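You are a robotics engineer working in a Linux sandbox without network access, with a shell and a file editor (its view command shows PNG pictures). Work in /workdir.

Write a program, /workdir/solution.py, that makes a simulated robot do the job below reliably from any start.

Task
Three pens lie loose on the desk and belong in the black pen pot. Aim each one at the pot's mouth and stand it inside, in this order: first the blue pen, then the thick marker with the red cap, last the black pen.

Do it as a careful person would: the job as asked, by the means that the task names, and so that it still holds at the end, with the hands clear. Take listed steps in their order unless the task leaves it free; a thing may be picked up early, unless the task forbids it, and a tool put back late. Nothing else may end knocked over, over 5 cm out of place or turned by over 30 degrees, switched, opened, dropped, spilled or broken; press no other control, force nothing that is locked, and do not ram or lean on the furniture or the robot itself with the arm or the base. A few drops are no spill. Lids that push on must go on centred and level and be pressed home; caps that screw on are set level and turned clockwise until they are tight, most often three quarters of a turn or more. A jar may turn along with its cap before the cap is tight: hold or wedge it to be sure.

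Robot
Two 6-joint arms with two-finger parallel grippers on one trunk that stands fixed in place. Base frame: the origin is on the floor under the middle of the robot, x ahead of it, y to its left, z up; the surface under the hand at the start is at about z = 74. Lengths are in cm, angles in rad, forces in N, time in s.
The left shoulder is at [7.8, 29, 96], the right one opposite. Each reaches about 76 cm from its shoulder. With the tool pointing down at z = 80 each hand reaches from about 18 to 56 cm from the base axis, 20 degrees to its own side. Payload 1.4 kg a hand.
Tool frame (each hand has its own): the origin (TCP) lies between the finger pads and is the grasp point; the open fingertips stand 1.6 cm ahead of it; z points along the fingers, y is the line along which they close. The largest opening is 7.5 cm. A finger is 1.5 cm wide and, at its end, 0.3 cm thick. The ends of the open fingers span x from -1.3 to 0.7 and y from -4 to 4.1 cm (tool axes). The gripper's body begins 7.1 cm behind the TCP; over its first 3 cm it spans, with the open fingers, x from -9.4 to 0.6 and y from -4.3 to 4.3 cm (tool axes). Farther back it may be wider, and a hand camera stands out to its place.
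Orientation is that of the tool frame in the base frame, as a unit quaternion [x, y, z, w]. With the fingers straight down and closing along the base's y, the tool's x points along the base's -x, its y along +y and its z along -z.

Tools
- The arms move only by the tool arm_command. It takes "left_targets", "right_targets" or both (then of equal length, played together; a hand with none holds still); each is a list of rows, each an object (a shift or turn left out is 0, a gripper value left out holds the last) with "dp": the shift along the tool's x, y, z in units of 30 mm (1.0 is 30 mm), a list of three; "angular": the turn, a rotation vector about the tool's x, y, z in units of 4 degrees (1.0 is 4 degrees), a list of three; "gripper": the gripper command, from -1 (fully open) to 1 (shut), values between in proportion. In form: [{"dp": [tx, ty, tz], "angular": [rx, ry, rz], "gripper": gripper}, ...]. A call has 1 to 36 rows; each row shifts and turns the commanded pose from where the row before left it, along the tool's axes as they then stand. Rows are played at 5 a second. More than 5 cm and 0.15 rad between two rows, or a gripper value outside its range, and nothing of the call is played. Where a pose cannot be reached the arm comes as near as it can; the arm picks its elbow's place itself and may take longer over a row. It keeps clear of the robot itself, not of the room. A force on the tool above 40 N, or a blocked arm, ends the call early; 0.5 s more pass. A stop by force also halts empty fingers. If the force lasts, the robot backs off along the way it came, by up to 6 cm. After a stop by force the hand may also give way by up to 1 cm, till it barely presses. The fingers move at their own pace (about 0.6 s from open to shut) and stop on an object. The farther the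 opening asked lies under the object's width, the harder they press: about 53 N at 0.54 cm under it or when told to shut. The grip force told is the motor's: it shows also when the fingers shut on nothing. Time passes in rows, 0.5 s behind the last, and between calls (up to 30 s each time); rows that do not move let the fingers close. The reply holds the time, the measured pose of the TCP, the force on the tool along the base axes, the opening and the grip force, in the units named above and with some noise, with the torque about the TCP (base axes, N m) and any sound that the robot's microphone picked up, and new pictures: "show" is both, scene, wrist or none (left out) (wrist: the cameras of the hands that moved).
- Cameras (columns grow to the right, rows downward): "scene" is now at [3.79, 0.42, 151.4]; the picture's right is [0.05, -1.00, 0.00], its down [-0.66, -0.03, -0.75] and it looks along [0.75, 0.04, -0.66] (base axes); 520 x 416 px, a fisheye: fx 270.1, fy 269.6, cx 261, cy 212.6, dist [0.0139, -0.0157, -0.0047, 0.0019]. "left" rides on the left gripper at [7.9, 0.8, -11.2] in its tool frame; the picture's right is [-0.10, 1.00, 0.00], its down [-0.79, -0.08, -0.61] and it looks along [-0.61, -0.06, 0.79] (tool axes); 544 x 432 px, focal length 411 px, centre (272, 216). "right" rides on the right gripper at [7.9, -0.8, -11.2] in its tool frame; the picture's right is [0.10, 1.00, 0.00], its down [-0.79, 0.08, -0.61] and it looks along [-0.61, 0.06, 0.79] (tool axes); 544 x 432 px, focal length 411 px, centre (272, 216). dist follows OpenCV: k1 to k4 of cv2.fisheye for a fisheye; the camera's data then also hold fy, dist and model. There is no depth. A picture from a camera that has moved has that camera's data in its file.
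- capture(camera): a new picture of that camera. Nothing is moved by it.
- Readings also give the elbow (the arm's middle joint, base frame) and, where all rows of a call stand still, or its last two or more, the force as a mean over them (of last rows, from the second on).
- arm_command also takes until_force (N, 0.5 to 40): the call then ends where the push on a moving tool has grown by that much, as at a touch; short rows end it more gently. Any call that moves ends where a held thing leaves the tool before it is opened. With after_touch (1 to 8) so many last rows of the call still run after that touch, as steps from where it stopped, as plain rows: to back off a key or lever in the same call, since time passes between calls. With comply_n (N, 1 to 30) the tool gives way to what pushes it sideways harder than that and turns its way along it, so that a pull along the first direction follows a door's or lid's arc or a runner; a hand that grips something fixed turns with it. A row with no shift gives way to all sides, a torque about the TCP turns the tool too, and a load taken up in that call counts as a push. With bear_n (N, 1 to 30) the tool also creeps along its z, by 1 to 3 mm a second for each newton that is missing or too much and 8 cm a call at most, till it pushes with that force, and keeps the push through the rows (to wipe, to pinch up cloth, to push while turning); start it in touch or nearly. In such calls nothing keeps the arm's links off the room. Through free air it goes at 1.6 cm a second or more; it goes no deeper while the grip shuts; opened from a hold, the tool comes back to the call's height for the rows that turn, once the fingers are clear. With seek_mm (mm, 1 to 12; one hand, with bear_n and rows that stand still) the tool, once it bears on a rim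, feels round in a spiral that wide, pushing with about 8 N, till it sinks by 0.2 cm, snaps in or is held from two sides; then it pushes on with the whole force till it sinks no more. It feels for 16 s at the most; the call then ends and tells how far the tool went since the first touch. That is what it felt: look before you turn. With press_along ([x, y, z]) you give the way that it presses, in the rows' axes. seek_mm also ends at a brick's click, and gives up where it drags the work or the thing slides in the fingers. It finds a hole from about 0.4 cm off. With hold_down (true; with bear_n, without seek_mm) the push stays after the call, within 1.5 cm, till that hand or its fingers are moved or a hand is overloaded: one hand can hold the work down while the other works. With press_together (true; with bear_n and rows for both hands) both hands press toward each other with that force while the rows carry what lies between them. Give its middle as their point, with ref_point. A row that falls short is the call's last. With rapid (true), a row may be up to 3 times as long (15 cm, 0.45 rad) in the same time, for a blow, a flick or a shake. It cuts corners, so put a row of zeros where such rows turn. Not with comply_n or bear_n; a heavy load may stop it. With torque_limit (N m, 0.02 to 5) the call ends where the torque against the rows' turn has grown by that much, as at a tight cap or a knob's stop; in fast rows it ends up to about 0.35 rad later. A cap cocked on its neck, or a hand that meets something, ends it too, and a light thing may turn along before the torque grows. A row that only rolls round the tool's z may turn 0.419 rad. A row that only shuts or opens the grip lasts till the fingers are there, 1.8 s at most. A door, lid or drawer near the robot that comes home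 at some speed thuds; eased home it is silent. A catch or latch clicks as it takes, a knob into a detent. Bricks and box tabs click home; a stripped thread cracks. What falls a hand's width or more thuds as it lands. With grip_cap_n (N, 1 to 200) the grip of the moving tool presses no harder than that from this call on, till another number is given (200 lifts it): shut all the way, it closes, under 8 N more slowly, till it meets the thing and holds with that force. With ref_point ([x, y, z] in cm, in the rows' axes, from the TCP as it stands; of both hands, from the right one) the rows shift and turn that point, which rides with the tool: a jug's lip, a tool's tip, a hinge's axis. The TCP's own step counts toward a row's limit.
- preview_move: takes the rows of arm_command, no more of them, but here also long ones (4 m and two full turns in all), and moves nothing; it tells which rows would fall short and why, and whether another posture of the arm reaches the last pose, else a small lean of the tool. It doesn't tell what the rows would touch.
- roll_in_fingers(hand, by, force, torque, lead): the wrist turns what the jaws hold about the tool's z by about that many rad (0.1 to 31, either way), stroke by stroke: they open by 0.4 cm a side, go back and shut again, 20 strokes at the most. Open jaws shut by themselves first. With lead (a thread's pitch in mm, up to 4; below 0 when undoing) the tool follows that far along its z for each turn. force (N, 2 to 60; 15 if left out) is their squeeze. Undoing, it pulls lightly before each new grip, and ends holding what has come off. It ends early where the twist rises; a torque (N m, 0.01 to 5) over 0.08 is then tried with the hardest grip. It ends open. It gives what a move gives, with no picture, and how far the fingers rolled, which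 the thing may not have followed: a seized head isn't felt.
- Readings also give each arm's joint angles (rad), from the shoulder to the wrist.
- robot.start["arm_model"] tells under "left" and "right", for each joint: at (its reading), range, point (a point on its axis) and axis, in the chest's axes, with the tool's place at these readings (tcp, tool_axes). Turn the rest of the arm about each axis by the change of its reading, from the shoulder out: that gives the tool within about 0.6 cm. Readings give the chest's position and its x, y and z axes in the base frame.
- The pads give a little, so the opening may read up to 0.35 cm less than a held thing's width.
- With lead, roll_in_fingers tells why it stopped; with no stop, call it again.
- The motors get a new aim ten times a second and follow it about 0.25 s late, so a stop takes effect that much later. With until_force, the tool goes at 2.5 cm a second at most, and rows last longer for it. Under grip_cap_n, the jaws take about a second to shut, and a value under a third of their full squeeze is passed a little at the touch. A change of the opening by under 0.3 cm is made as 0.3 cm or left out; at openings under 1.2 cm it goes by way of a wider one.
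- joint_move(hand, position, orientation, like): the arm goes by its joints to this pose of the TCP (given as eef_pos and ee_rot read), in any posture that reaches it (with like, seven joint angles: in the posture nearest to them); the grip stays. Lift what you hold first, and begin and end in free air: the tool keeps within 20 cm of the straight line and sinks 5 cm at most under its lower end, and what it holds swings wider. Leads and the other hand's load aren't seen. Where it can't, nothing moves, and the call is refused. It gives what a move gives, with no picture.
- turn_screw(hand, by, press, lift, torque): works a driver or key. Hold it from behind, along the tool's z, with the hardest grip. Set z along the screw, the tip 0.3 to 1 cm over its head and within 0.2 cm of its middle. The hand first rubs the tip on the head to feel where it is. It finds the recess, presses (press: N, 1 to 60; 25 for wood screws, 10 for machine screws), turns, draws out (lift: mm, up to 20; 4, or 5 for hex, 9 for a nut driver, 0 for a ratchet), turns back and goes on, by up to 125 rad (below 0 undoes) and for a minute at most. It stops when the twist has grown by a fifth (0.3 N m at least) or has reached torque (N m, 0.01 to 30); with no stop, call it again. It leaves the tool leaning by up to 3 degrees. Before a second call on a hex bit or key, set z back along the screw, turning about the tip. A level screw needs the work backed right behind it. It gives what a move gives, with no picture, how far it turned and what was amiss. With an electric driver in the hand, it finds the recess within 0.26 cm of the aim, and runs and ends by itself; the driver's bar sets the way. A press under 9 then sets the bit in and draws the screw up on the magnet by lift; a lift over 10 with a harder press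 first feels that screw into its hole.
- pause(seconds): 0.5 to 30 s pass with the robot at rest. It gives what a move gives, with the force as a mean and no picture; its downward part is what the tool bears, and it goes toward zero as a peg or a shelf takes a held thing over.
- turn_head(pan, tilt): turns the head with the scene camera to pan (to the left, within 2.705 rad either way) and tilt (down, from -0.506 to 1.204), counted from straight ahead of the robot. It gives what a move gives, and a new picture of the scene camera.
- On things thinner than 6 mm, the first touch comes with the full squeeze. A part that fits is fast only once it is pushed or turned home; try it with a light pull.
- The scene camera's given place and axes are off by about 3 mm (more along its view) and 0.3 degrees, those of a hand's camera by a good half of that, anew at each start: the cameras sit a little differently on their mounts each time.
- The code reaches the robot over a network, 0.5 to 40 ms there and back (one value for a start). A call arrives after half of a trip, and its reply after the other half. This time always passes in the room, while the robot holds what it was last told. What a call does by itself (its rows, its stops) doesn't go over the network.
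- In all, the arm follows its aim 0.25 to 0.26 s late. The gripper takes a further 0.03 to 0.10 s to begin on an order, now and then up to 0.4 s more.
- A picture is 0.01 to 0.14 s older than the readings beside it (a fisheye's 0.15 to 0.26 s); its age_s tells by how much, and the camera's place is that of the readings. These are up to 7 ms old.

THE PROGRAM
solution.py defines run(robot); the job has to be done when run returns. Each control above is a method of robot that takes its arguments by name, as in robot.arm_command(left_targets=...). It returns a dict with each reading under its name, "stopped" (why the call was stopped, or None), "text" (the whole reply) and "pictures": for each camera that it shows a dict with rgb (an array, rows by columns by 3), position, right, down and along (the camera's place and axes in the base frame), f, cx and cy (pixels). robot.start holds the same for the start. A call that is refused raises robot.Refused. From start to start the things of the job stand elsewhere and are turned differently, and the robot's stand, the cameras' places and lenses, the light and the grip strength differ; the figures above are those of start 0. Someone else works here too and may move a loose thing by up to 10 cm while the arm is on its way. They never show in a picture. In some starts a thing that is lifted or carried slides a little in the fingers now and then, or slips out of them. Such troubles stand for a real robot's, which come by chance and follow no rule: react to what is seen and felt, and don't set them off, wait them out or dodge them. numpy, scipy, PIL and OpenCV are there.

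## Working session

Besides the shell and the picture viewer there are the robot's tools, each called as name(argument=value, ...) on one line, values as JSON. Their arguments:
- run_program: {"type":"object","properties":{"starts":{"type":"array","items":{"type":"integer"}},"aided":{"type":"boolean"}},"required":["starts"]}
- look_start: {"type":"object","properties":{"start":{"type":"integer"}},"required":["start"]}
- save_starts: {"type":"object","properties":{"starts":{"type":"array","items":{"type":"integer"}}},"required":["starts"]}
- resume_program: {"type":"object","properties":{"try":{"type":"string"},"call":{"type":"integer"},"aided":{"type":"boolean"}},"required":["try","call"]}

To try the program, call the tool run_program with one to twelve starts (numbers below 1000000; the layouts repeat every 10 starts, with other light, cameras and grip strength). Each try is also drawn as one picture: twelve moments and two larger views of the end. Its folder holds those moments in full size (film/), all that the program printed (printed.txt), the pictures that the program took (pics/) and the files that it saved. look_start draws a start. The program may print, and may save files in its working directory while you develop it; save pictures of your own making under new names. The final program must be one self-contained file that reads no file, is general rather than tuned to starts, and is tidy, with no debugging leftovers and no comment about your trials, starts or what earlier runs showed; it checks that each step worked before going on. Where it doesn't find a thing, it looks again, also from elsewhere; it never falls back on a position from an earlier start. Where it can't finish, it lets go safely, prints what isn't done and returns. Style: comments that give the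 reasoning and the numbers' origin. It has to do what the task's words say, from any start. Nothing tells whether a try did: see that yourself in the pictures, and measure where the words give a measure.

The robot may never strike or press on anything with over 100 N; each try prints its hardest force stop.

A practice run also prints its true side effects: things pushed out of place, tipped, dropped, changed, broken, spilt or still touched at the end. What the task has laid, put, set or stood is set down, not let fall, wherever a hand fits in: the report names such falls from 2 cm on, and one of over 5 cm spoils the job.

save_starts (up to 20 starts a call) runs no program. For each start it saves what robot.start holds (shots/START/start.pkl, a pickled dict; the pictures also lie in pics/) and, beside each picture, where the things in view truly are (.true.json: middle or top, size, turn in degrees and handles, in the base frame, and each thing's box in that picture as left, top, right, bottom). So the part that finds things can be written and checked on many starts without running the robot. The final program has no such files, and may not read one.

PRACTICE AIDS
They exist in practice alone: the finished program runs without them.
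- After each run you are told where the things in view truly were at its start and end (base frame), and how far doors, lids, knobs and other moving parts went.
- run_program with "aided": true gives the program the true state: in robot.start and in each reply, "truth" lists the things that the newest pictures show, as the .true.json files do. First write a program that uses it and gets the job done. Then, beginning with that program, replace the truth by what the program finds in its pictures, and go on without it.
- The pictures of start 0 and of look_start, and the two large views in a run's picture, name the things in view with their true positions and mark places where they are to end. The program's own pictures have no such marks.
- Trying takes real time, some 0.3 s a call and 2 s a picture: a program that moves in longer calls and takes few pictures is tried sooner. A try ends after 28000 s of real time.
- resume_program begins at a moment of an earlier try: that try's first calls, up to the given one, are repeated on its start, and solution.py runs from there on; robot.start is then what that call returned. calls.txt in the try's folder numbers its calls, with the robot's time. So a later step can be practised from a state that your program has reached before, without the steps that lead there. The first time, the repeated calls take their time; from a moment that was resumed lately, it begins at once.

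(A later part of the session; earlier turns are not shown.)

```bash
cd /workdir && ls -la . src dev runs | head -100 && cat src/10_base.py src/20_arm.py
```

```text
.:
total 88
drwxr-xr-x  8 agent agent  4096 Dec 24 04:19 .
drwxr-xr-x 22 root  root   4096 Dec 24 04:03 ..
drwxr-xr-x  2 agent agent  4096 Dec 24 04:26 dev
drwxr-xr-x  2 agent agent  4096 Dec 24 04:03 pics
drwxr-xr-x 14 agent agent  4096 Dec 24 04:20 runs
drwxr-xr-x 22 agent agent  4096 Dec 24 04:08 shots
-rw-r--r--  1 agent agent 54639 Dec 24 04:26 solution.py
drwxr-xr-x  2 agent agent  4096 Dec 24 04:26 src
drwxr-xr-x  3 agent agent  4096 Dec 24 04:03 start0

dev:
total 11640
drwxr-xr-x 2 agent agent    4096 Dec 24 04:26 .
drwxr-xr-x 8 agent agent    4096 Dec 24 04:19 ..
-rw-r--r-- 1 agent agent     146 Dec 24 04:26 build.sh
-rw-r--r-- 1 agent agent    1543 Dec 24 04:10 drv.py
-rw-r--r-- 1 agent agent    2547 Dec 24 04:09 e1.py
-rw-r--r-- 1 agent agent    1257 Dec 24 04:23 e10.py
-rw-r--r-- 1 agent agent     523 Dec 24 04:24 e11.py
-rw-r--r-- 1 agent agent    1011 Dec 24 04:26 e12.py
-rw-r--r-- 1 agent agent     908 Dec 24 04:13 e2.py
-rw-r--r-- 1 agent agent    3248 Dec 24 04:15 e3.py
-rw-r--r-- 1 agent agent    1365 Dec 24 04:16 e4.py
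-rw-r--r-- 1 agent agent    2539 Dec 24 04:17 e5.py
-rw-r--r-- 1 agent agent    1866 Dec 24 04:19 e6.py
-rw-r--r-- 1 agent agent     763 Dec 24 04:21 e7.py
-rw-r--r-- 1 agent agent    1383 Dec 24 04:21 e8.py
-rw-r--r-- 1 agent agent     889 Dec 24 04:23 e9.py
-rw-r--r-- 1 agent agent    4253 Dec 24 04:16 gt.py
-rw-r--r-- 1 agent agent    2132 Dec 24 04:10 kin.py
-rw-r--r-- 1 agent agent     435 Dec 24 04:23 lib.py
-rw-r--r-- 1 agent agent 3388898 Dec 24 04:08 m_a.png
-rw-r--r-- 1 agent agent 3601492 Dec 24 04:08 m_b.png
-rw-r--r-- 1 agent agent 3438919 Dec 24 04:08 m_c.png
-rw-r--r-- 1 agent agent     450 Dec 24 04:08 mont.py
-rw-r--r-- 1 agent agent  337448 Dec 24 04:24 t.png
-rw-r--r-- 1 agent agent 1030601 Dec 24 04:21 t2.png
-rw-r--r-- 1 agent agent     686 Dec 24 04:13 tile.py
-rw-r--r-- 1 agent agent    3512 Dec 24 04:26 trace.py
-rw-r--r-- 1 agent agent     786 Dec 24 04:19 views.py
-rw-r--r-- 1 agent agent    1224 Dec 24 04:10 x1.py
-rw-r--r-- 1 agent agent    1810 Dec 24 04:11 x2.py
-rw-r--r-- 1 agent agent     731 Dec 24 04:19 x3.py

runs:
total 56
drwxr-xr-x 14 agent agent 4096 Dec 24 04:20 .
drwxr-xr-x  8 agent agent 4096 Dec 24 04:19 ..
drwxr-xr-x  4 agent agent 4096 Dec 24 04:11 002_start0
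drwxr-xr-x  4 agent agent 4096 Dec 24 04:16 003_start5
drwxr-xr-x  4 agent agent 4096 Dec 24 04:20 004_start20
drwxr-xr-x  4 agent agent 4096 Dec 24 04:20 004_start21
drwxr-xr-x  4 agent agent 4096 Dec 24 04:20 004_start22
drwxr-xr-x  4 agent agent 4096 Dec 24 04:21 004_start23
drwxr-xr-x  4 agent agent 4096 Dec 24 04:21 004_start24
drwxr-xr-x  4 agent agent 4096 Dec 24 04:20 004_start25
drwxr-xr-x  4 agent agent 4096 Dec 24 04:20 004_start26
drwxr-xr-x  4 agent agent 4096 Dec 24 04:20 004_start27
drwxr-xr-x  4 agent agent 4096 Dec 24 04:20 004_start28
drwxr-xr-x  4 agent agent 4096 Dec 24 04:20 004_start29

src:
total 68
drwxr-xr-x 2 agent agent  4096 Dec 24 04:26 .
drwxr-xr-x 8 agent agent  4096 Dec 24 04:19 ..
-rw-r--r-- 1 agent agent  4036 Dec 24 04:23 10_base.py
-rw-r--r-- 1 agent agent  7847 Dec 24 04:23 20_arm.py
-rw-r--r-- 1 agent agent  9149 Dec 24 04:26 30_view.py
-rw-r--r-- 1 agent agent  6336 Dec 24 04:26 40_map.py
-rw-r--r-- 1 agent agent  9936 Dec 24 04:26 50_plan.py
-rw-r--r-- 1 agent agent 13823 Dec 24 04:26 60_job.py
import itertools
from dataclasses import dataclass, replace

import cv2
import numpy as np
from scipy.ndimage import map_coordinates
from scipy.optimize import least_squares
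from scipy.spatial.transform import Rotation

# ---------------------------------------------------------------- the things

DESK_Z = 74.0                       # from the robot's description; a touch confirms it at each grip
POT_RADIUS, POT_HEIGHT = 4.0, 9.8   # outer size of the mesh pot
POT_WALL = 0.3                      # its rolled rim and its floor are about this thick
RIM_Z, FLOOR_Z = DESK_Z + POT_HEIGHT, DESK_Z + POT_WALL
UP = np.array([0.0, 0.0, 1.0])
DEG = np.pi / 180
DARK, BLUISH, REDDISH = range(3)    # the colour cues that a View computes


@dataclass(frozen=True)
class Kind:
    name: str
    length: float
    radius: float
    hold: float     # from an end to where a finger lies wholly on the barrel
    marks: tuple    # (cue, from, to, samples, weight) along the axis; below 0 the cue must be absent


# A ballpoint is a dark barrel of 11.5 cm between two chrome ends. The blue one is
# blue but for 3.3 cm of rubber grip. The marker is white with a red cap of 4.7 cm
# and a red plug of 0.8 cm. The marks past the ends tell a pen from a cable or an edge.
BARREL = ((DARK, -5.5, 5.5, 12, 1.0), (DARK, -7.6, -6.2, 2, -0.8), (DARK, 6.2, 7.6, 2, -0.8))
BLUE = Kind("blue pen", 14.2, 0.5, 2.7, BARREL + ((BLUISH, -5.4, 2.1, 8, 1.5), (BLUISH, 2.9, 5.0, 2, -1.0)))
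BLACK = Kind("black pen", 14.2, 0.5, 2.7, BARREL + ((BLUISH, -4.5, 4.5, 6, -1.5),))
MARKER = Kind("marker with the red cap", 13.5, 0.9, 2.0,
              ((REDDISH, 2.4, 6.4, 5, 1.0), (REDDISH, -6.5, -6.2, 2, 1.0), (REDDISH, -5.2, 1.4, 4, -0.7),
               (REDDISH, -7.4, 7.4, 2, -0.7)))
ORDER = (BLUE, MARKER, BLACK)


@dataclass
class Pen:
    kind: Kind
    centre: np.ndarray
    axis: np.ndarray    # toward the marker's cap or a ballpoint's tip
    score: float = 0.0

    def points(self, n=9):
        return self.centre + np.linspace(-0.5, 0.5, n)[:, None] * self.kind.length * self.axis

    def moved(self, pose):
        return replace(self, centre=apply(pose, self.centre), axis=pose[:3, :3] @ self.axis)


class Setback(Exception):
    """A step did not work; the robot looks again and starts that pen anew."""


# ------------------------------------------------------------------ geometry
# Poses are 4 x 4 matrices. All helpers also take whole stacks of them.

def turn(axis, angle):
    angle = np.asarray(angle, float)
    i, j = {"x": (1, 2), "y": (2, 0), "z": (0, 1)}[axis]
    pose = np.tile(np.eye(4), angle.shape + (1, 1))
    pose[..., i, i] = pose[..., j, j] = np.cos(angle)
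    pose[..., j, i], pose[..., i, j] = np.sin(angle), -np.sin(angle)
    return pose


def shift(vector):
    vector = np.asarray(vector, float)
    pose = np.tile(np.eye(4), vector.shape[:-1] + (1, 1))
    pose[..., :3, 3] = vector
    return pose


def nudge(rotation_vector, vector):
    pose = shift(vector)
    pose[:3, :3] = Rotation.from_rotvec(rotation_vector).as_matrix()
    return pose


def apply(pose, points):
    moved = np.atleast_2d(points) @ np.swapaxes(pose[..., :3, :3], -1, -2) + pose[..., None, :3, 3]
    return moved[..., 0, :] if np.ndim(points) == 1 else moved


def rotation_of(pose):
    return Rotation.from_matrix(pose[..., :3, :3]).as_rotvec()


def norm(vectors):
    return np.linalg.norm(vectors, axis=-1)


def unit(vectors):
    return vectors / np.maximum(norm(vectors), 1e-9)[..., None]


def level(angle):
    """The level unit vector with this heading."""
    return np.stack([np.cos(angle), np.sin(angle), np.zeros_like(angle)], -1)


def heading(vector):
    return np.arctan2(vector[..., 1], vector[..., 0])


def grid(*values):
    """All combinations of the given values, as one flat array for each."""
    return [a.ravel() for a in np.meshgrid(*[np.asarray(v, float) for v in values], indexing="ij")]


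def span(half, step):
    n = int(round(half / step))
    return np.arange(-n, n + 1) * step


inverse = np.linalg.inv


# ------------------------------------------------------------------- the arm
# Link lengths and joint ranges are those of robot.start["arm_model"]. Its third
# joint is fixed and left out. The left arm mirrors the right one.

SHOULDER_OUT, UPPER_ARM, FOREARM, WRIST = 2.0, 26.4, 25.22, 7.4
FOREARM_BEND = 0.2402
WRIST_TO_TCP = np.array([4.4, 0.0, 16.63])
JOINT_LOW = np.array([-2.583, -1.536, 0.035, -1.536, 0.035, -2.059])
JOINT_HIGH = np.array([3.019, 2.059, 3.054, 1.536, 3.107, 2.059])
MAX_OPENING = 7.5

# Sections through a finger, from its tip to the gripper's body: z, lowest x and thickness.
# Its other edge is straight, at x = 0.7. The ends are from the robot's description, the
# rest is measured in side views of the hand.
FINGER = np.array([[1.6, -0.7, 0.3], [0.0, -2.0, 0.8], [-2.2, -3.9, 1.6],
                   [-4.0, -6.0, 2.4], [-5.2, -9.3, 2.7], [-7.1, -9.4, 2.7]])


def hand_parts(opening):
    """The corners of the convex pieces of the hand that its own camera can see."""
    parts = [np.array(list(itertools.product((-9.4, 0.6), (-6.5, 6.5), (-6.5, -8.0))))]
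    for side, i in itertools.product((-1, 1), range(len(FINGER) - 1)):
        parts.append(np.array([(x, side * (opening / 2 + y), z) for z, back, thick in FINGER[i:i + 2]
                               for x in (back, 0.7) for y in (0, thick)]))
    return parts


class Arm:
    """One arm: its kinematics, what it was last told, and how far its readings are off."""

    def __init__(self, robot, name):
        self.robot, self.name = robot, name
        self.side = 1.0 if name == "right" else -1.0
        self.shoulder = np.array([6.0, -30.0 * self.side, 96.0])
        self.error = np.zeros(9)    # six joint zero offsets and a shift of the base
        self.reply = robot.start
        self.aim = self.read_pose(self.joints)
        self.mount = inverse(self.aim) @ camera_pose(robot.start["pictures"][name])
        self.held = None            # the gripped Pen, in the tool's frame

    @property
    def joints(self):
        return np.delete(self.reply[self.name + "_joint angles"], 2)

    @property
    def opening(self):
        return self.reply[self.name + "_opening"]

    @property
    def pose(self):
        return self.true_pose(self.joints)

    def read_pose(self, q):
        """The tool's pose as the motors tell it."""
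        q = np.moveaxis(q, -1, 0)
        return (shift(self.shoulder) @ turn("z", self.side * q[0]) @ shift([SHOULDER_OUT, 0, 0])
                @ turn("y", q[1]) @ shift(UPPER_ARM * UP)
                @ turn("y", q[2] - FOREARM_BEND) @ shift(FOREARM * UP)
                @ turn("y", q[3] + FOREARM_BEND) @ shift(WRIST * UP)
                @ turn("x", self.side * (q[4] - np.pi / 2)) @ turn("z", self.side * q[5])
                @ shift(WRIST_TO_TCP))

    def true_pose(self, q, error=None):
        error = self.error if error is None else error
        return shift(error[6:]) @ self.read_pose(q + error[:6])

    def solve(self, pose):
        """Joint readings for a true pose, and the room (rad) to the nearest limit; below 0 is out of reach."""
        wrist = apply(pose, -WRIST_TO_TCP) - self.shoulder - self.error[6:]
        swing = heading(wrist)
        m = turn("z", -swing) @ pose
        pitch = np.arctan2(m[..., 0, 2], m[..., 2, 2]) % (2 * np.pi)
        out = norm(wrist[..., :2]) - SHOULDER_OUT - WRIST * np.sin(pitch)
        high = wrist[..., 2] - WRIST * np.cos(pitch)
        elbow = np.arccos(np.clip((out ** 2 + high ** 2 - UPPER_ARM ** 2 - FOREARM ** 2)
                                  / (2 * UPPER_ARM * FOREARM), -1, 1))
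        lift = np.arctan2(out, high) - np.arctan2(FOREARM * np.sin(elbow), UPPER_ARM + FOREARM * np.cos(elbow))
        q = np.stack([self.side * swing, lift, elbow + FOREARM_BEND, pitch - lift - elbow - FOREARM_BEND,
                      np.pi / 2 - self.side * np.arcsin(np.clip(m[..., 1, 2], -1, 1)),
                      self.side * np.arctan2(m[..., 1, 0], m[..., 1, 1])], -1) - self.error[:6]
        # An elbow within 0.3 rad of straight counts as a limit: there the arm can't correct outward.
        return q, np.minimum(np.minimum(q - JOINT_LOW, JOINT_HIGH - q).min(-1), elbow - 0.3)

    def command(self, rows, **options):
        self.reply = self.robot.arm_command(**{self.name + "_targets": rows}, **options)
        if self.reply["stopped"]:
            self.aim = self.read_pose(self.joints)      # a stop leaves the aim where the tool got to
            raise Setback(f"the {self.name} arm stopped: {self.reply['stopped']}")

    def play(self, aims, rest=0):
        """Send the tool through these motor-frame poses, one row each, then stand still for some rows."""
        aims = list(aims) + [aims[-1]] * rest
        for first in range(0, len(aims), 36):           # 36 rows are the most for one call
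            rows = []
            for aim in aims[first:first + 36]:
                step = inverse(self.aim) @ aim
                rows.append({"dp": (step[:3, 3] / 3.0).tolist(),
                             "angular": (rotation_of(step) / (4 * DEG)).tolist()})
                self.aim = aim
            self.command(rows)

    def follow(self, route, pace=1.0):
        """Move along a list of joint postures, starting and ending softly.

        At pace 1 a row is at most 3.5 cm and 0.12 rad, which leaves room to the limits of 5 cm and 0.15 rad.
        """
        q = between(route, 20)
        poses = self.read_pose(q)
        steps = inverse(poses[:-1]) @ poses[1:]
        rows = np.maximum(norm(steps[:, :3, 3]) / 3.5, norm(rotation_of(steps)) / 0.12) / pace
        done = np.r_[0, np.cumsum(rows + 1e-9)]
        speed = np.r_[0.33, 0.67, np.ones(max(int(np.ceil(done[-1])) - 2, 0)), 0.67, 0.33]
        share = np.cumsum(speed) / speed.sum()
        poses = self.read_pose(np.stack([np.interp(share * done[-1], done, joint) for joint in q.T], -1))
        # The tool trails its aim. That lead is faded out on the way, so the first row doesn't jump.
        lead = inverse(self.read_pose(q[0])) @ self.aim
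        self.play([pose @ nudge((1 - s) * rotation_of(lead), (1 - s) * lead[:3, 3])
                   for pose, s in zip(poses, share)], rest=1)

    def glide(self, target, step=1.0, rest=1):
        """Go straight to a true pose nearby. The aim keeps its lead, so friction and sag cancel."""
        q, room = self.solve(target)
        if room < -0.1:
            raise Setback(f"the {self.name} arm can't reach")
        way = inverse(self.read_pose(self.joints)) @ self.read_pose(q)
        n = int(max(norm(way[:3, 3]) / step, norm(rotation_of(way)) / 0.06)) + 1
        self.play([self.aim @ nudge(s * rotation_of(way), s * way[:3, 3]) for s in np.arange(1, n + 1) / n], rest)

    def settle(self, target, within=0.25):
        for _ in range(3):
            off = inverse(self.pose) @ target
            if norm(off[:3, 3]) < within and norm(rotation_of(off)) < 1.5 * DEG:
                break
            self.glide(target)

    def set_opening(self, width, rows=1, **options):
        """Move the fingers; with several rows they go there gradually."""
        widths = np.linspace(self.opening, width, rows + 1)[1:]
        self.command([{"gripper": float(np.clip(1 - 2 * w / MAX_OPENING, -1, 1))} for w in widths], **options)

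    def look(self):
        """A picture of this hand's camera, placed with the arm's calibration."""
        self.command([{}], show="wrist")
        return self.view(self.reply)

    def view(self, reply):
        hand = [apply(inverse(self.mount), part) for part in hand_parts(self.opening)]
        return View(reply["pictures"][self.name], self.pose @ self.mount, hand)


def between(route, n):
    """Postures along a route, n to each leg."""
    return np.concatenate([np.linspace(a, b, n, endpoint=False) for a, b in zip(route, route[1:])] + [route[-1:]])
```

```bash
cd /workdir && cat src/30_view.py src/40_map.py
```

```text
# --------------------------------------------------------------- the cameras

def camera_pose(picture):
    pose = shift(picture["position"])
    pose[:3, :3] = Rotation.from_matrix(np.c_[picture["right"], picture["down"], picture["along"]]).as_matrix()
    return pose


class View:
    """A picture and its camera, asked by points in the base frame.

    The cues are logarithms of the colours and only their differences between nearby
    points are used, so brightness and colour cast drop out.
    """

    def __init__(self, picture, pose=None, hand=()):
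        self.picture = picture
        self.pose = camera_pose(picture) if pose is None else pose
        self.fisheye = picture.get("model") == "fisheye"
        # A pen is 3 px wide for the head, so its picture is hardly smoothed. The 10 calms the grain in black.
        rgb = cv2.GaussianBlur(np.asarray(picture["rgb"], np.float32), (0, 0), 0.5 if self.fisheye else 1.3) + 10
        r, g, b = np.moveaxis(rgb, -1, 0)
        self.cues = np.stack([-np.log(r + g), np.log(2 * b / (r + g)), np.log(r / g)])
        hidden = np.zeros(r.shape, np.uint8)
        for part in hand:
            cv2.fillConvexPoly(hidden, cv2.convexHull(self.pixels(part).astype(np.int32)), 1)
        self.cues[:, cv2.dilate(hidden, np.ones((9, 9), np.uint8)) > 0] = np.nan

    @property
    def place(self):
        return self.pose[:3, 3]

    def pixels(self, local):
        p = self.picture
        if self.fisheye:
            angle = np.arctan2(norm(local[..., :2]), local[..., 2])
            flat = unit(local[..., :2]) * (angle * np.polyval([*p["dist"][::-1], 1], angle ** 2))[..., None]
        else:
            flat = local[..., :2] / np.maximum(local[..., 2:], 0.1)
        return flat * [p["f"], p.get("fy", p["f"])] + [p["cx"] - 0.5, p["cy"] - 0.5]

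    def project(self, points):
        return self.pixels((points - self.place) @ self.pose[:3, :3])

    def at(self, cue, points):
        """The cue where these points appear; NaN outside the picture or behind the camera's own hand."""
        uv = self.project(points)
        return map_coordinates(self.cues[cue], [uv[..., 1], uv[..., 0]], order=1, cval=np.nan)

    def pixel_size(self, points):
        return norm(points - self.place)[..., None] / self.picture["f"]

    def stripe(self, cue, points, along, radius):
        """From 0 to 1: how plainly a rod through each point stands out from both of its sides."""
        across = unit(np.cross(along, points - self.place))
        pixel = self.pixel_size(points)
        inner, outer = np.maximum(0.7 * radius - pixel, 0) * across, (1.2 * radius + 2 * pixel) * across
        contrast = ((self.at(cue, points + inner) + self.at(cue, points - inner)) / 2
                    - np.maximum(self.at(cue, points + outer), self.at(cue, points - outer)))
        # Blur of some 2 px thins out a narrow rod's contrast. Plain black is a little
        # bluer than the beige desk, hence the floor for that cue.
        contrast = contrast * np.hypot(1, 2 * pixel[..., 0] / radius)
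        floor, full = {DARK: (0.05, 0.7), BLUISH: (0.08, 0.25), REDDISH: (0.08, 0.4)}[cue]
        return np.tanh(np.maximum(contrast - floor, 0) / full)


def search(score, halves, steps, keep=4, rounds=3):
    """The offsets within +-halves that score best: a grid, then finer grids round its best few."""
    steps = np.array(steps, float)
    trials = np.stack(grid(*map(span, halves, steps)), -1)
    around = np.stack(grid(*[(-1, 0, 1) if half else (0,) for half in halves]), -1)
    for _ in range(rounds):
        steps = steps / 2
        best = trials[np.argsort(-score(trials))[:keep]]
        trials = np.unique((best[:, None] + around * steps).reshape(-1, len(steps)).round(6), axis=0)
    scores = score(trials)
    return trials[np.argmax(scores)], scores.max()


# ------------------------------------------------------------ finding things

def pen_match(view, kind, centres, axes, unseen=0.0):
    """From 0 to 1: how well each guess fits the pen's marks. A mark that is out of sight counts as `unseen`."""
    total = 0.0
    for cue, first, last, count, weight in kind.marks:
        points = centres[:, None] + np.linspace(first, last, count)[:, None] * axes[:, None]
        found = view.stripe(cue, points, axes[:, None], kind.radius)
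        total = total + weight * np.nan_to_num(found, nan=unseen if weight > 0 else 0.0).sum(1)
    return total / sum(count * max(weight, 0) for *_, count, weight in kind.marks)


def refine_pen(view, pen, reach, twist, unseen=0.0):
    """The best fit for a pen that lies on the desk within reach (cm) and twist (rad) of a guess."""
    def guesses(t):
        return (pen.centre + t[:, :1] * pen.axis + t[:, 1:2] * np.cross(UP, pen.axis),
                level(heading(pen.axis) + t[:, 2]))

    best, score = search(lambda t: pen_match(view, pen.kind, *guesses(t), unseen),
                         (reach, reach, twist), (0.5, 0.3, 3 * DEG))
    centres, axes = guesses(best[None])
    return Pen(pen.kind, centres[0], axes[0], score)


def desk_points(step):
    """A grid over all of the desk that either arm can reach."""
    x, y = np.meshgrid(np.arange(15, 95, step), np.arange(-55, 55, step), indexing="ij")
    return np.stack([x, y, np.full_like(x, DESK_Z)], -1)


def find_pen(view, kind, desk):
    """The best fit for this pen anywhere on the desk."""
    cue, first, last = kind.marks[0][:3]
    points = desk_points(0.4) + kind.radius * UP
    top = np.nan_to_num(view.at(cue, points), nan=0.0).astype(np.float32)
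    # Only thin streaks (under 3.6 cm) of the pen's main colour can be part of it.
    streaks = cv2.morphologyEx(top, cv2.MORPH_TOPHAT, disc(9))
    seeds = points[streaks > 0.15]
    if not len(seeds):
        return Pen(kind, points[0, 0], level(0.0))
    index, angle = grid(range(len(seeds)), np.arange(0, 360, 6) * DEG)
    middles, axes = seeds[index.astype(int)], level(angle)
    for side in (-0.35, 0.35):      # a cheap first test: the streak goes on to both sides
        cells = (middles + side * (last - first) * axes - points[0, 0])[:, :2] / 0.4
        keep = np.argsort(-map_coordinates(streaks, cells.T, order=1))[:len(axes) // 3 + 50]
        middles, axes = middles[keep], axes[keep]
    centres = middles - (first + last) / 2 * axes
    scores = pen_match(view, kind, centres, axes) * desk.freedom(centres, axes)
    found = []
    for _ in range(3):
        i = np.argmax(scores)
        pen = refine_pen(view, Pen(kind, centres[i], axes[i]), 1.0, 6 * DEG)
        if kind is BLACK:   # black streaks abound among the headphones, but those don't lie free
            pen.score *= desk.freedom(pen.centre[None], pen.axis[None])[0] ** 1.5
        found.append(pen)
        scores[(norm(centres - centres[i]) < 2) & (axes @ axes[i] > 0.9)] = -np.inf
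    return max(found, key=lambda pen: pen.score)


RING = level(np.arange(0, 360, 12) * DEG)


def rim_match(view, centres):
    """How plainly the pot's rim shows as a thin dark ring round each centre."""
    points = centres[:, None] + (POT_RADIUS - POT_WALL / 2) * RING
    return np.nan_to_num(view.stripe(DARK, points, np.cross(UP, RING), 0.22), nan=0.2).mean(1)


def foot_match(view, centres):
    """How plainly the pot's floor shows, through the mesh, as a black disc round each centre."""
    edge = centres[:, None] + POT_RADIUS * RING
    across = unit(np.cross(np.cross(UP, RING), view.place - edge)) * (0.1 + 1.5 * view.pixel_size(edge))
    inside = np.minimum(view.at(DARK, edge - across), view.at(DARK, edge - 1.5 * RING) + 0.1)
    return np.nan_to_num(np.tanh((inside - view.at(DARK, edge + across)) / 0.8), nan=0.2).mean(1)


FOOT_RISE, RIM_RISE = 0.3 * UP, (POT_HEIGHT - 0.25) * UP     # the middles of the pot's two dark bands


def find_pot(view):
    """Where the pot stands on the desk, and how well that fits (0 to 1)."""
    def match(places):
        return (foot_match(view, places + FOOT_RISE) + rim_match(view, places + RIM_RISE)) / 2

    points = desk_points(0.5)
    dark = np.nan_to_num(view.at(DARK, points), nan=0.0).astype(np.float32)
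    blob = cv2.blur(dark, (11, 11)) - cv2.blur(dark, (23, 23))      # 5.5 cm fit inside the disc, 11.5 cm round it
    seeds = points.reshape(-1, 3)[np.argsort(-blob.ravel())[:4000]]
    start = seeds[np.argmax(match(seeds))]
    offset, score = search(lambda t: match(start + t), (0.6, 0.6, 0), (0.2, 0.2, 1))
    return start + offset, score


def sight_pot(view, pot, doubt):
    """Where a hand camera, whose pose is in doubt by so many cm at the pot, sees its foot and rim.

    Both come in the camera's own frame. The rings' sizes give their distances.
    """
    axes = view.pose[:3, :3].T
    foot, foot_score = search(lambda t: foot_match(view, pot + FOOT_RISE + t @ axes),
                              (doubt, doubt, doubt / 2), (0.3, 0.3, 1.0))
    rim, rim_score = search(lambda t: rim_match(view, pot + RIM_RISE + (foot + t) @ axes),
                            (doubt / 2, doubt / 2, doubt / 2), (0.2, 0.2, 0.8))
    seen = apply(inverse(view.pose), pot + np.array([FOOT_RISE, RIM_RISE])) + [foot, foot + rim]
    return seen, min(foot_score, rim_score)


# ------------------------------------------------------- what else is around

def disc(size):
    return cv2.getStructuringElement(cv2.MORPH_ELLIPSE, (size, size))


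def wider_than(mask, cells):
    return cv2.morphologyEx(mask.astype(np.uint8), cv2.MORPH_OPEN, disc(cells))


class DeskMap:
    """Where the desk is free and where other things stand, from the head's picture.

    There is no depth, so heights go by the kind of thing: keyboard, sponge and cables
    are under 3.5 cm, and a pale, bluish patch is the mug of 9.5 cm.
    """

    STEP, LOW, TALL = 0.5, 3.5, 10.0

    def __init__(self, view):
        self.eye = view.place
        self.points = desk_points(self.STEP)
        cues = np.stack([view.at(cue, self.points) for cue in (DARK, BLUISH, REDDISH)], -1).astype(np.float32)
        cues = cv2.GaussianBlur(np.nan_to_num(cues), (0, 0), 0.7)
        # The brighter half of the area is nearly all desk. Lamp and screen light it
        # unevenly, so its colour is then followed from place to place, over some 8 cm.
        odd = cues - np.median(cues[cues[..., DARK] < np.median(cues[..., DARK])], axis=0)
        for slack in (1.5, 1.2, 1.0):
            bare = ((odd[..., DARK] < 0.3 * slack) & (odd[..., BLUISH] < 0.035 * slack)
                    & (odd[..., BLUISH] > -0.2) & (np.abs(odd[..., REDDISH]) < 0.15))
            weight = bare.astype(np.float32)
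            odd = cues - (cv2.GaussianBlur(cues * weight[..., None], (0, 0), 16)
                          / (cv2.GaussianBlur(weight, (0, 0), 16)[..., None] + 1e-9))
        # Coffee stains are a little darker and browner than the desk; a wide deep blue patch is the cloth.
        stain = ((odd[..., DARK] < 0.6) & (odd[..., BLUISH] < -0.02) & (odd[..., BLUISH] > -0.2)
                 & (odd[..., REDDISH] > 0.01) & (odd[..., REDDISH] < 0.15))
        cloth = cv2.dilate(wider_than(odd[..., BLUISH] > 0.4, 11), disc(7)) > 0
        self.flat = bare | stain | cloth
        # The mug's shaded side and handle have the desk's colour; they reach 4 cm past its pale patch.
        self.tall = cv2.dilate(wider_than((odd[..., BLUISH] > 0.035) & (odd[..., DARK] < 0.4) & ~cloth, 6), disc(17))
        _, labels = cv2.connectedComponents(wider_than(bare | stain, 5))
        self.top = labels == np.argmax(np.bincount(labels[labels > 0], minlength=2))    # not the floor beyond the edge
        self.from_low = self.from_tall = self.from_any = None

    def at(self, layer, points):
        cells = (points[..., :2] - self.points[0, 0, :2]) / self.STEP
        return map_coordinates(layer.astype(np.float32), np.moveaxis(cells, -1, 0), order=1, mode="nearest")

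    def apart_from(self, pot, pens):
        """Work out the distances to everything but the pot and the pens, whose shapes are known better."""
        axis = pot + np.linspace(0, POT_HEIGHT + 3, 9)[:, None] * UP
        hidden = self.eye + (axis - self.eye) * (self.eye[2] - DESK_Z) / (self.eye[2] - axis[:, 2:])
        known = [norm(self.points[:, :, None, :2] - centres[:, :2]).min(-1) < radius for centres, radius in
                 [(hidden, POT_RADIUS + 1.8)] + [(pen.points(15), pen.kind.radius + 1.2) for pen in pens]]
        low = wider_than(~np.any([self.flat] + known, axis=0), 3)
        taken = ~np.any([self.top] + known[1:], axis=0)
        taken[0] = True
        self.from_low, self.from_tall, self.from_any = (
            self.STEP * cv2.distanceTransform((mask == 0).astype(np.uint8), cv2.DIST_L2, 5)
            for mask in (low, self.tall, taken))

    def freedom(self, centres, axes):
        """The share of a loop round each pen, 2 cm off, that lies on flat ground."""
        along, across = np.r_[span(7.5, 1.5), span(7.5, 1.5), -8.5, 8.5], np.r_[[-2] * 11, [2] * 11, 0, 0]
        loop = centres[:, None] + along[:, None] * axes[:, None] + across[:, None] * np.cross(UP, axes)[:, None]
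        return self.at(self.flat, loop).mean(1)


def beside_or_above(beside, above):
    """The distance to an upright block, from those to its side and to its top."""
    return np.where((beside > 0) & (above > 0), np.hypot(beside, above), np.maximum(beside, above))


def from_pen(points, pen):
    along = np.clip((points - pen.centre) @ pen.axis, -pen.kind.length / 2, pen.kind.length / 2)
    return norm(points - pen.centre - along[..., None] * pen.axis) - pen.kind.radius


def hand_spheres(arm, opening):
    """The hand's outline as rows of x, y, z and radius in the tool's frame."""
    fingers = [(x, side * (opening / 2 + thick), z, 0) for z, back, thick in FINGER for side in (-1, 1)
               for x in np.linspace(back, 0.7, int((0.7 - back) / 3) + 2)]
    body = [(x, y, z, 0) for x in np.linspace(-9.4, 0.6, 4) for y in (-4.3, 0, 4.3) for z in (-7.1, -9.5)]
    wrist = [(-4.4, 0, z, 4.2) for z in (-12, -16, -20, -24)]
    camera = [(8.7, -0.9 * arm.side, -12.3, 2.3), (5.5, 0, -12.5, 1), (3, 0, -12.7, 1)]     # a cube on a stalk
    return np.array(fingers + body + wrist + camera)


def short_of(value, wanted):
    """A cost that is 0 where the value suffices and 1 where it is nil."""
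    return np.maximum(1 - value / wanted, 0) ** 2


class Room:
    """What is known of the desk, and how well a pose of a hand keeps clear of it."""

    def __init__(self):
        self.map = None
        self.pot = None
        self.lying = {}     # Kind: Pen on the desk
        self.standing = {}  # Kind: Pen in the pot

    def gaps(self, poses, spheres, target=None):
        """For each pose the least gap to the pot with its pens, to other things, and to the desk."""
        points, radii = apply(poses, spheres[:, :3]), spheres[:, 3]
        height = points[..., 2] - DESK_Z
        pot = [beside_or_above(norm(points[..., :2] - self.pot[:2]) - POT_RADIUS, height - POT_HEIGHT)]
        pot += [from_pen(points, pen) for pen in self.standing.values()]
        other = [np.hypot(self.map.at(layer, points), np.maximum(height - top, 0))
                 for layer, top in ((self.map.from_low, DeskMap.LOW), (self.map.from_tall, DeskMap.TALL))]
        other += [from_pen(points, pen) for kind, pen in self.lying.items() if kind is not target]
        return ((np.min(pot, axis=0) - radii).min(-1), (np.min(other, axis=0) - radii).min(-1),
                (height - radii)[..., spheres[:, 2] < -4.5].min(-1))    # the fingertips may touch the desk
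```

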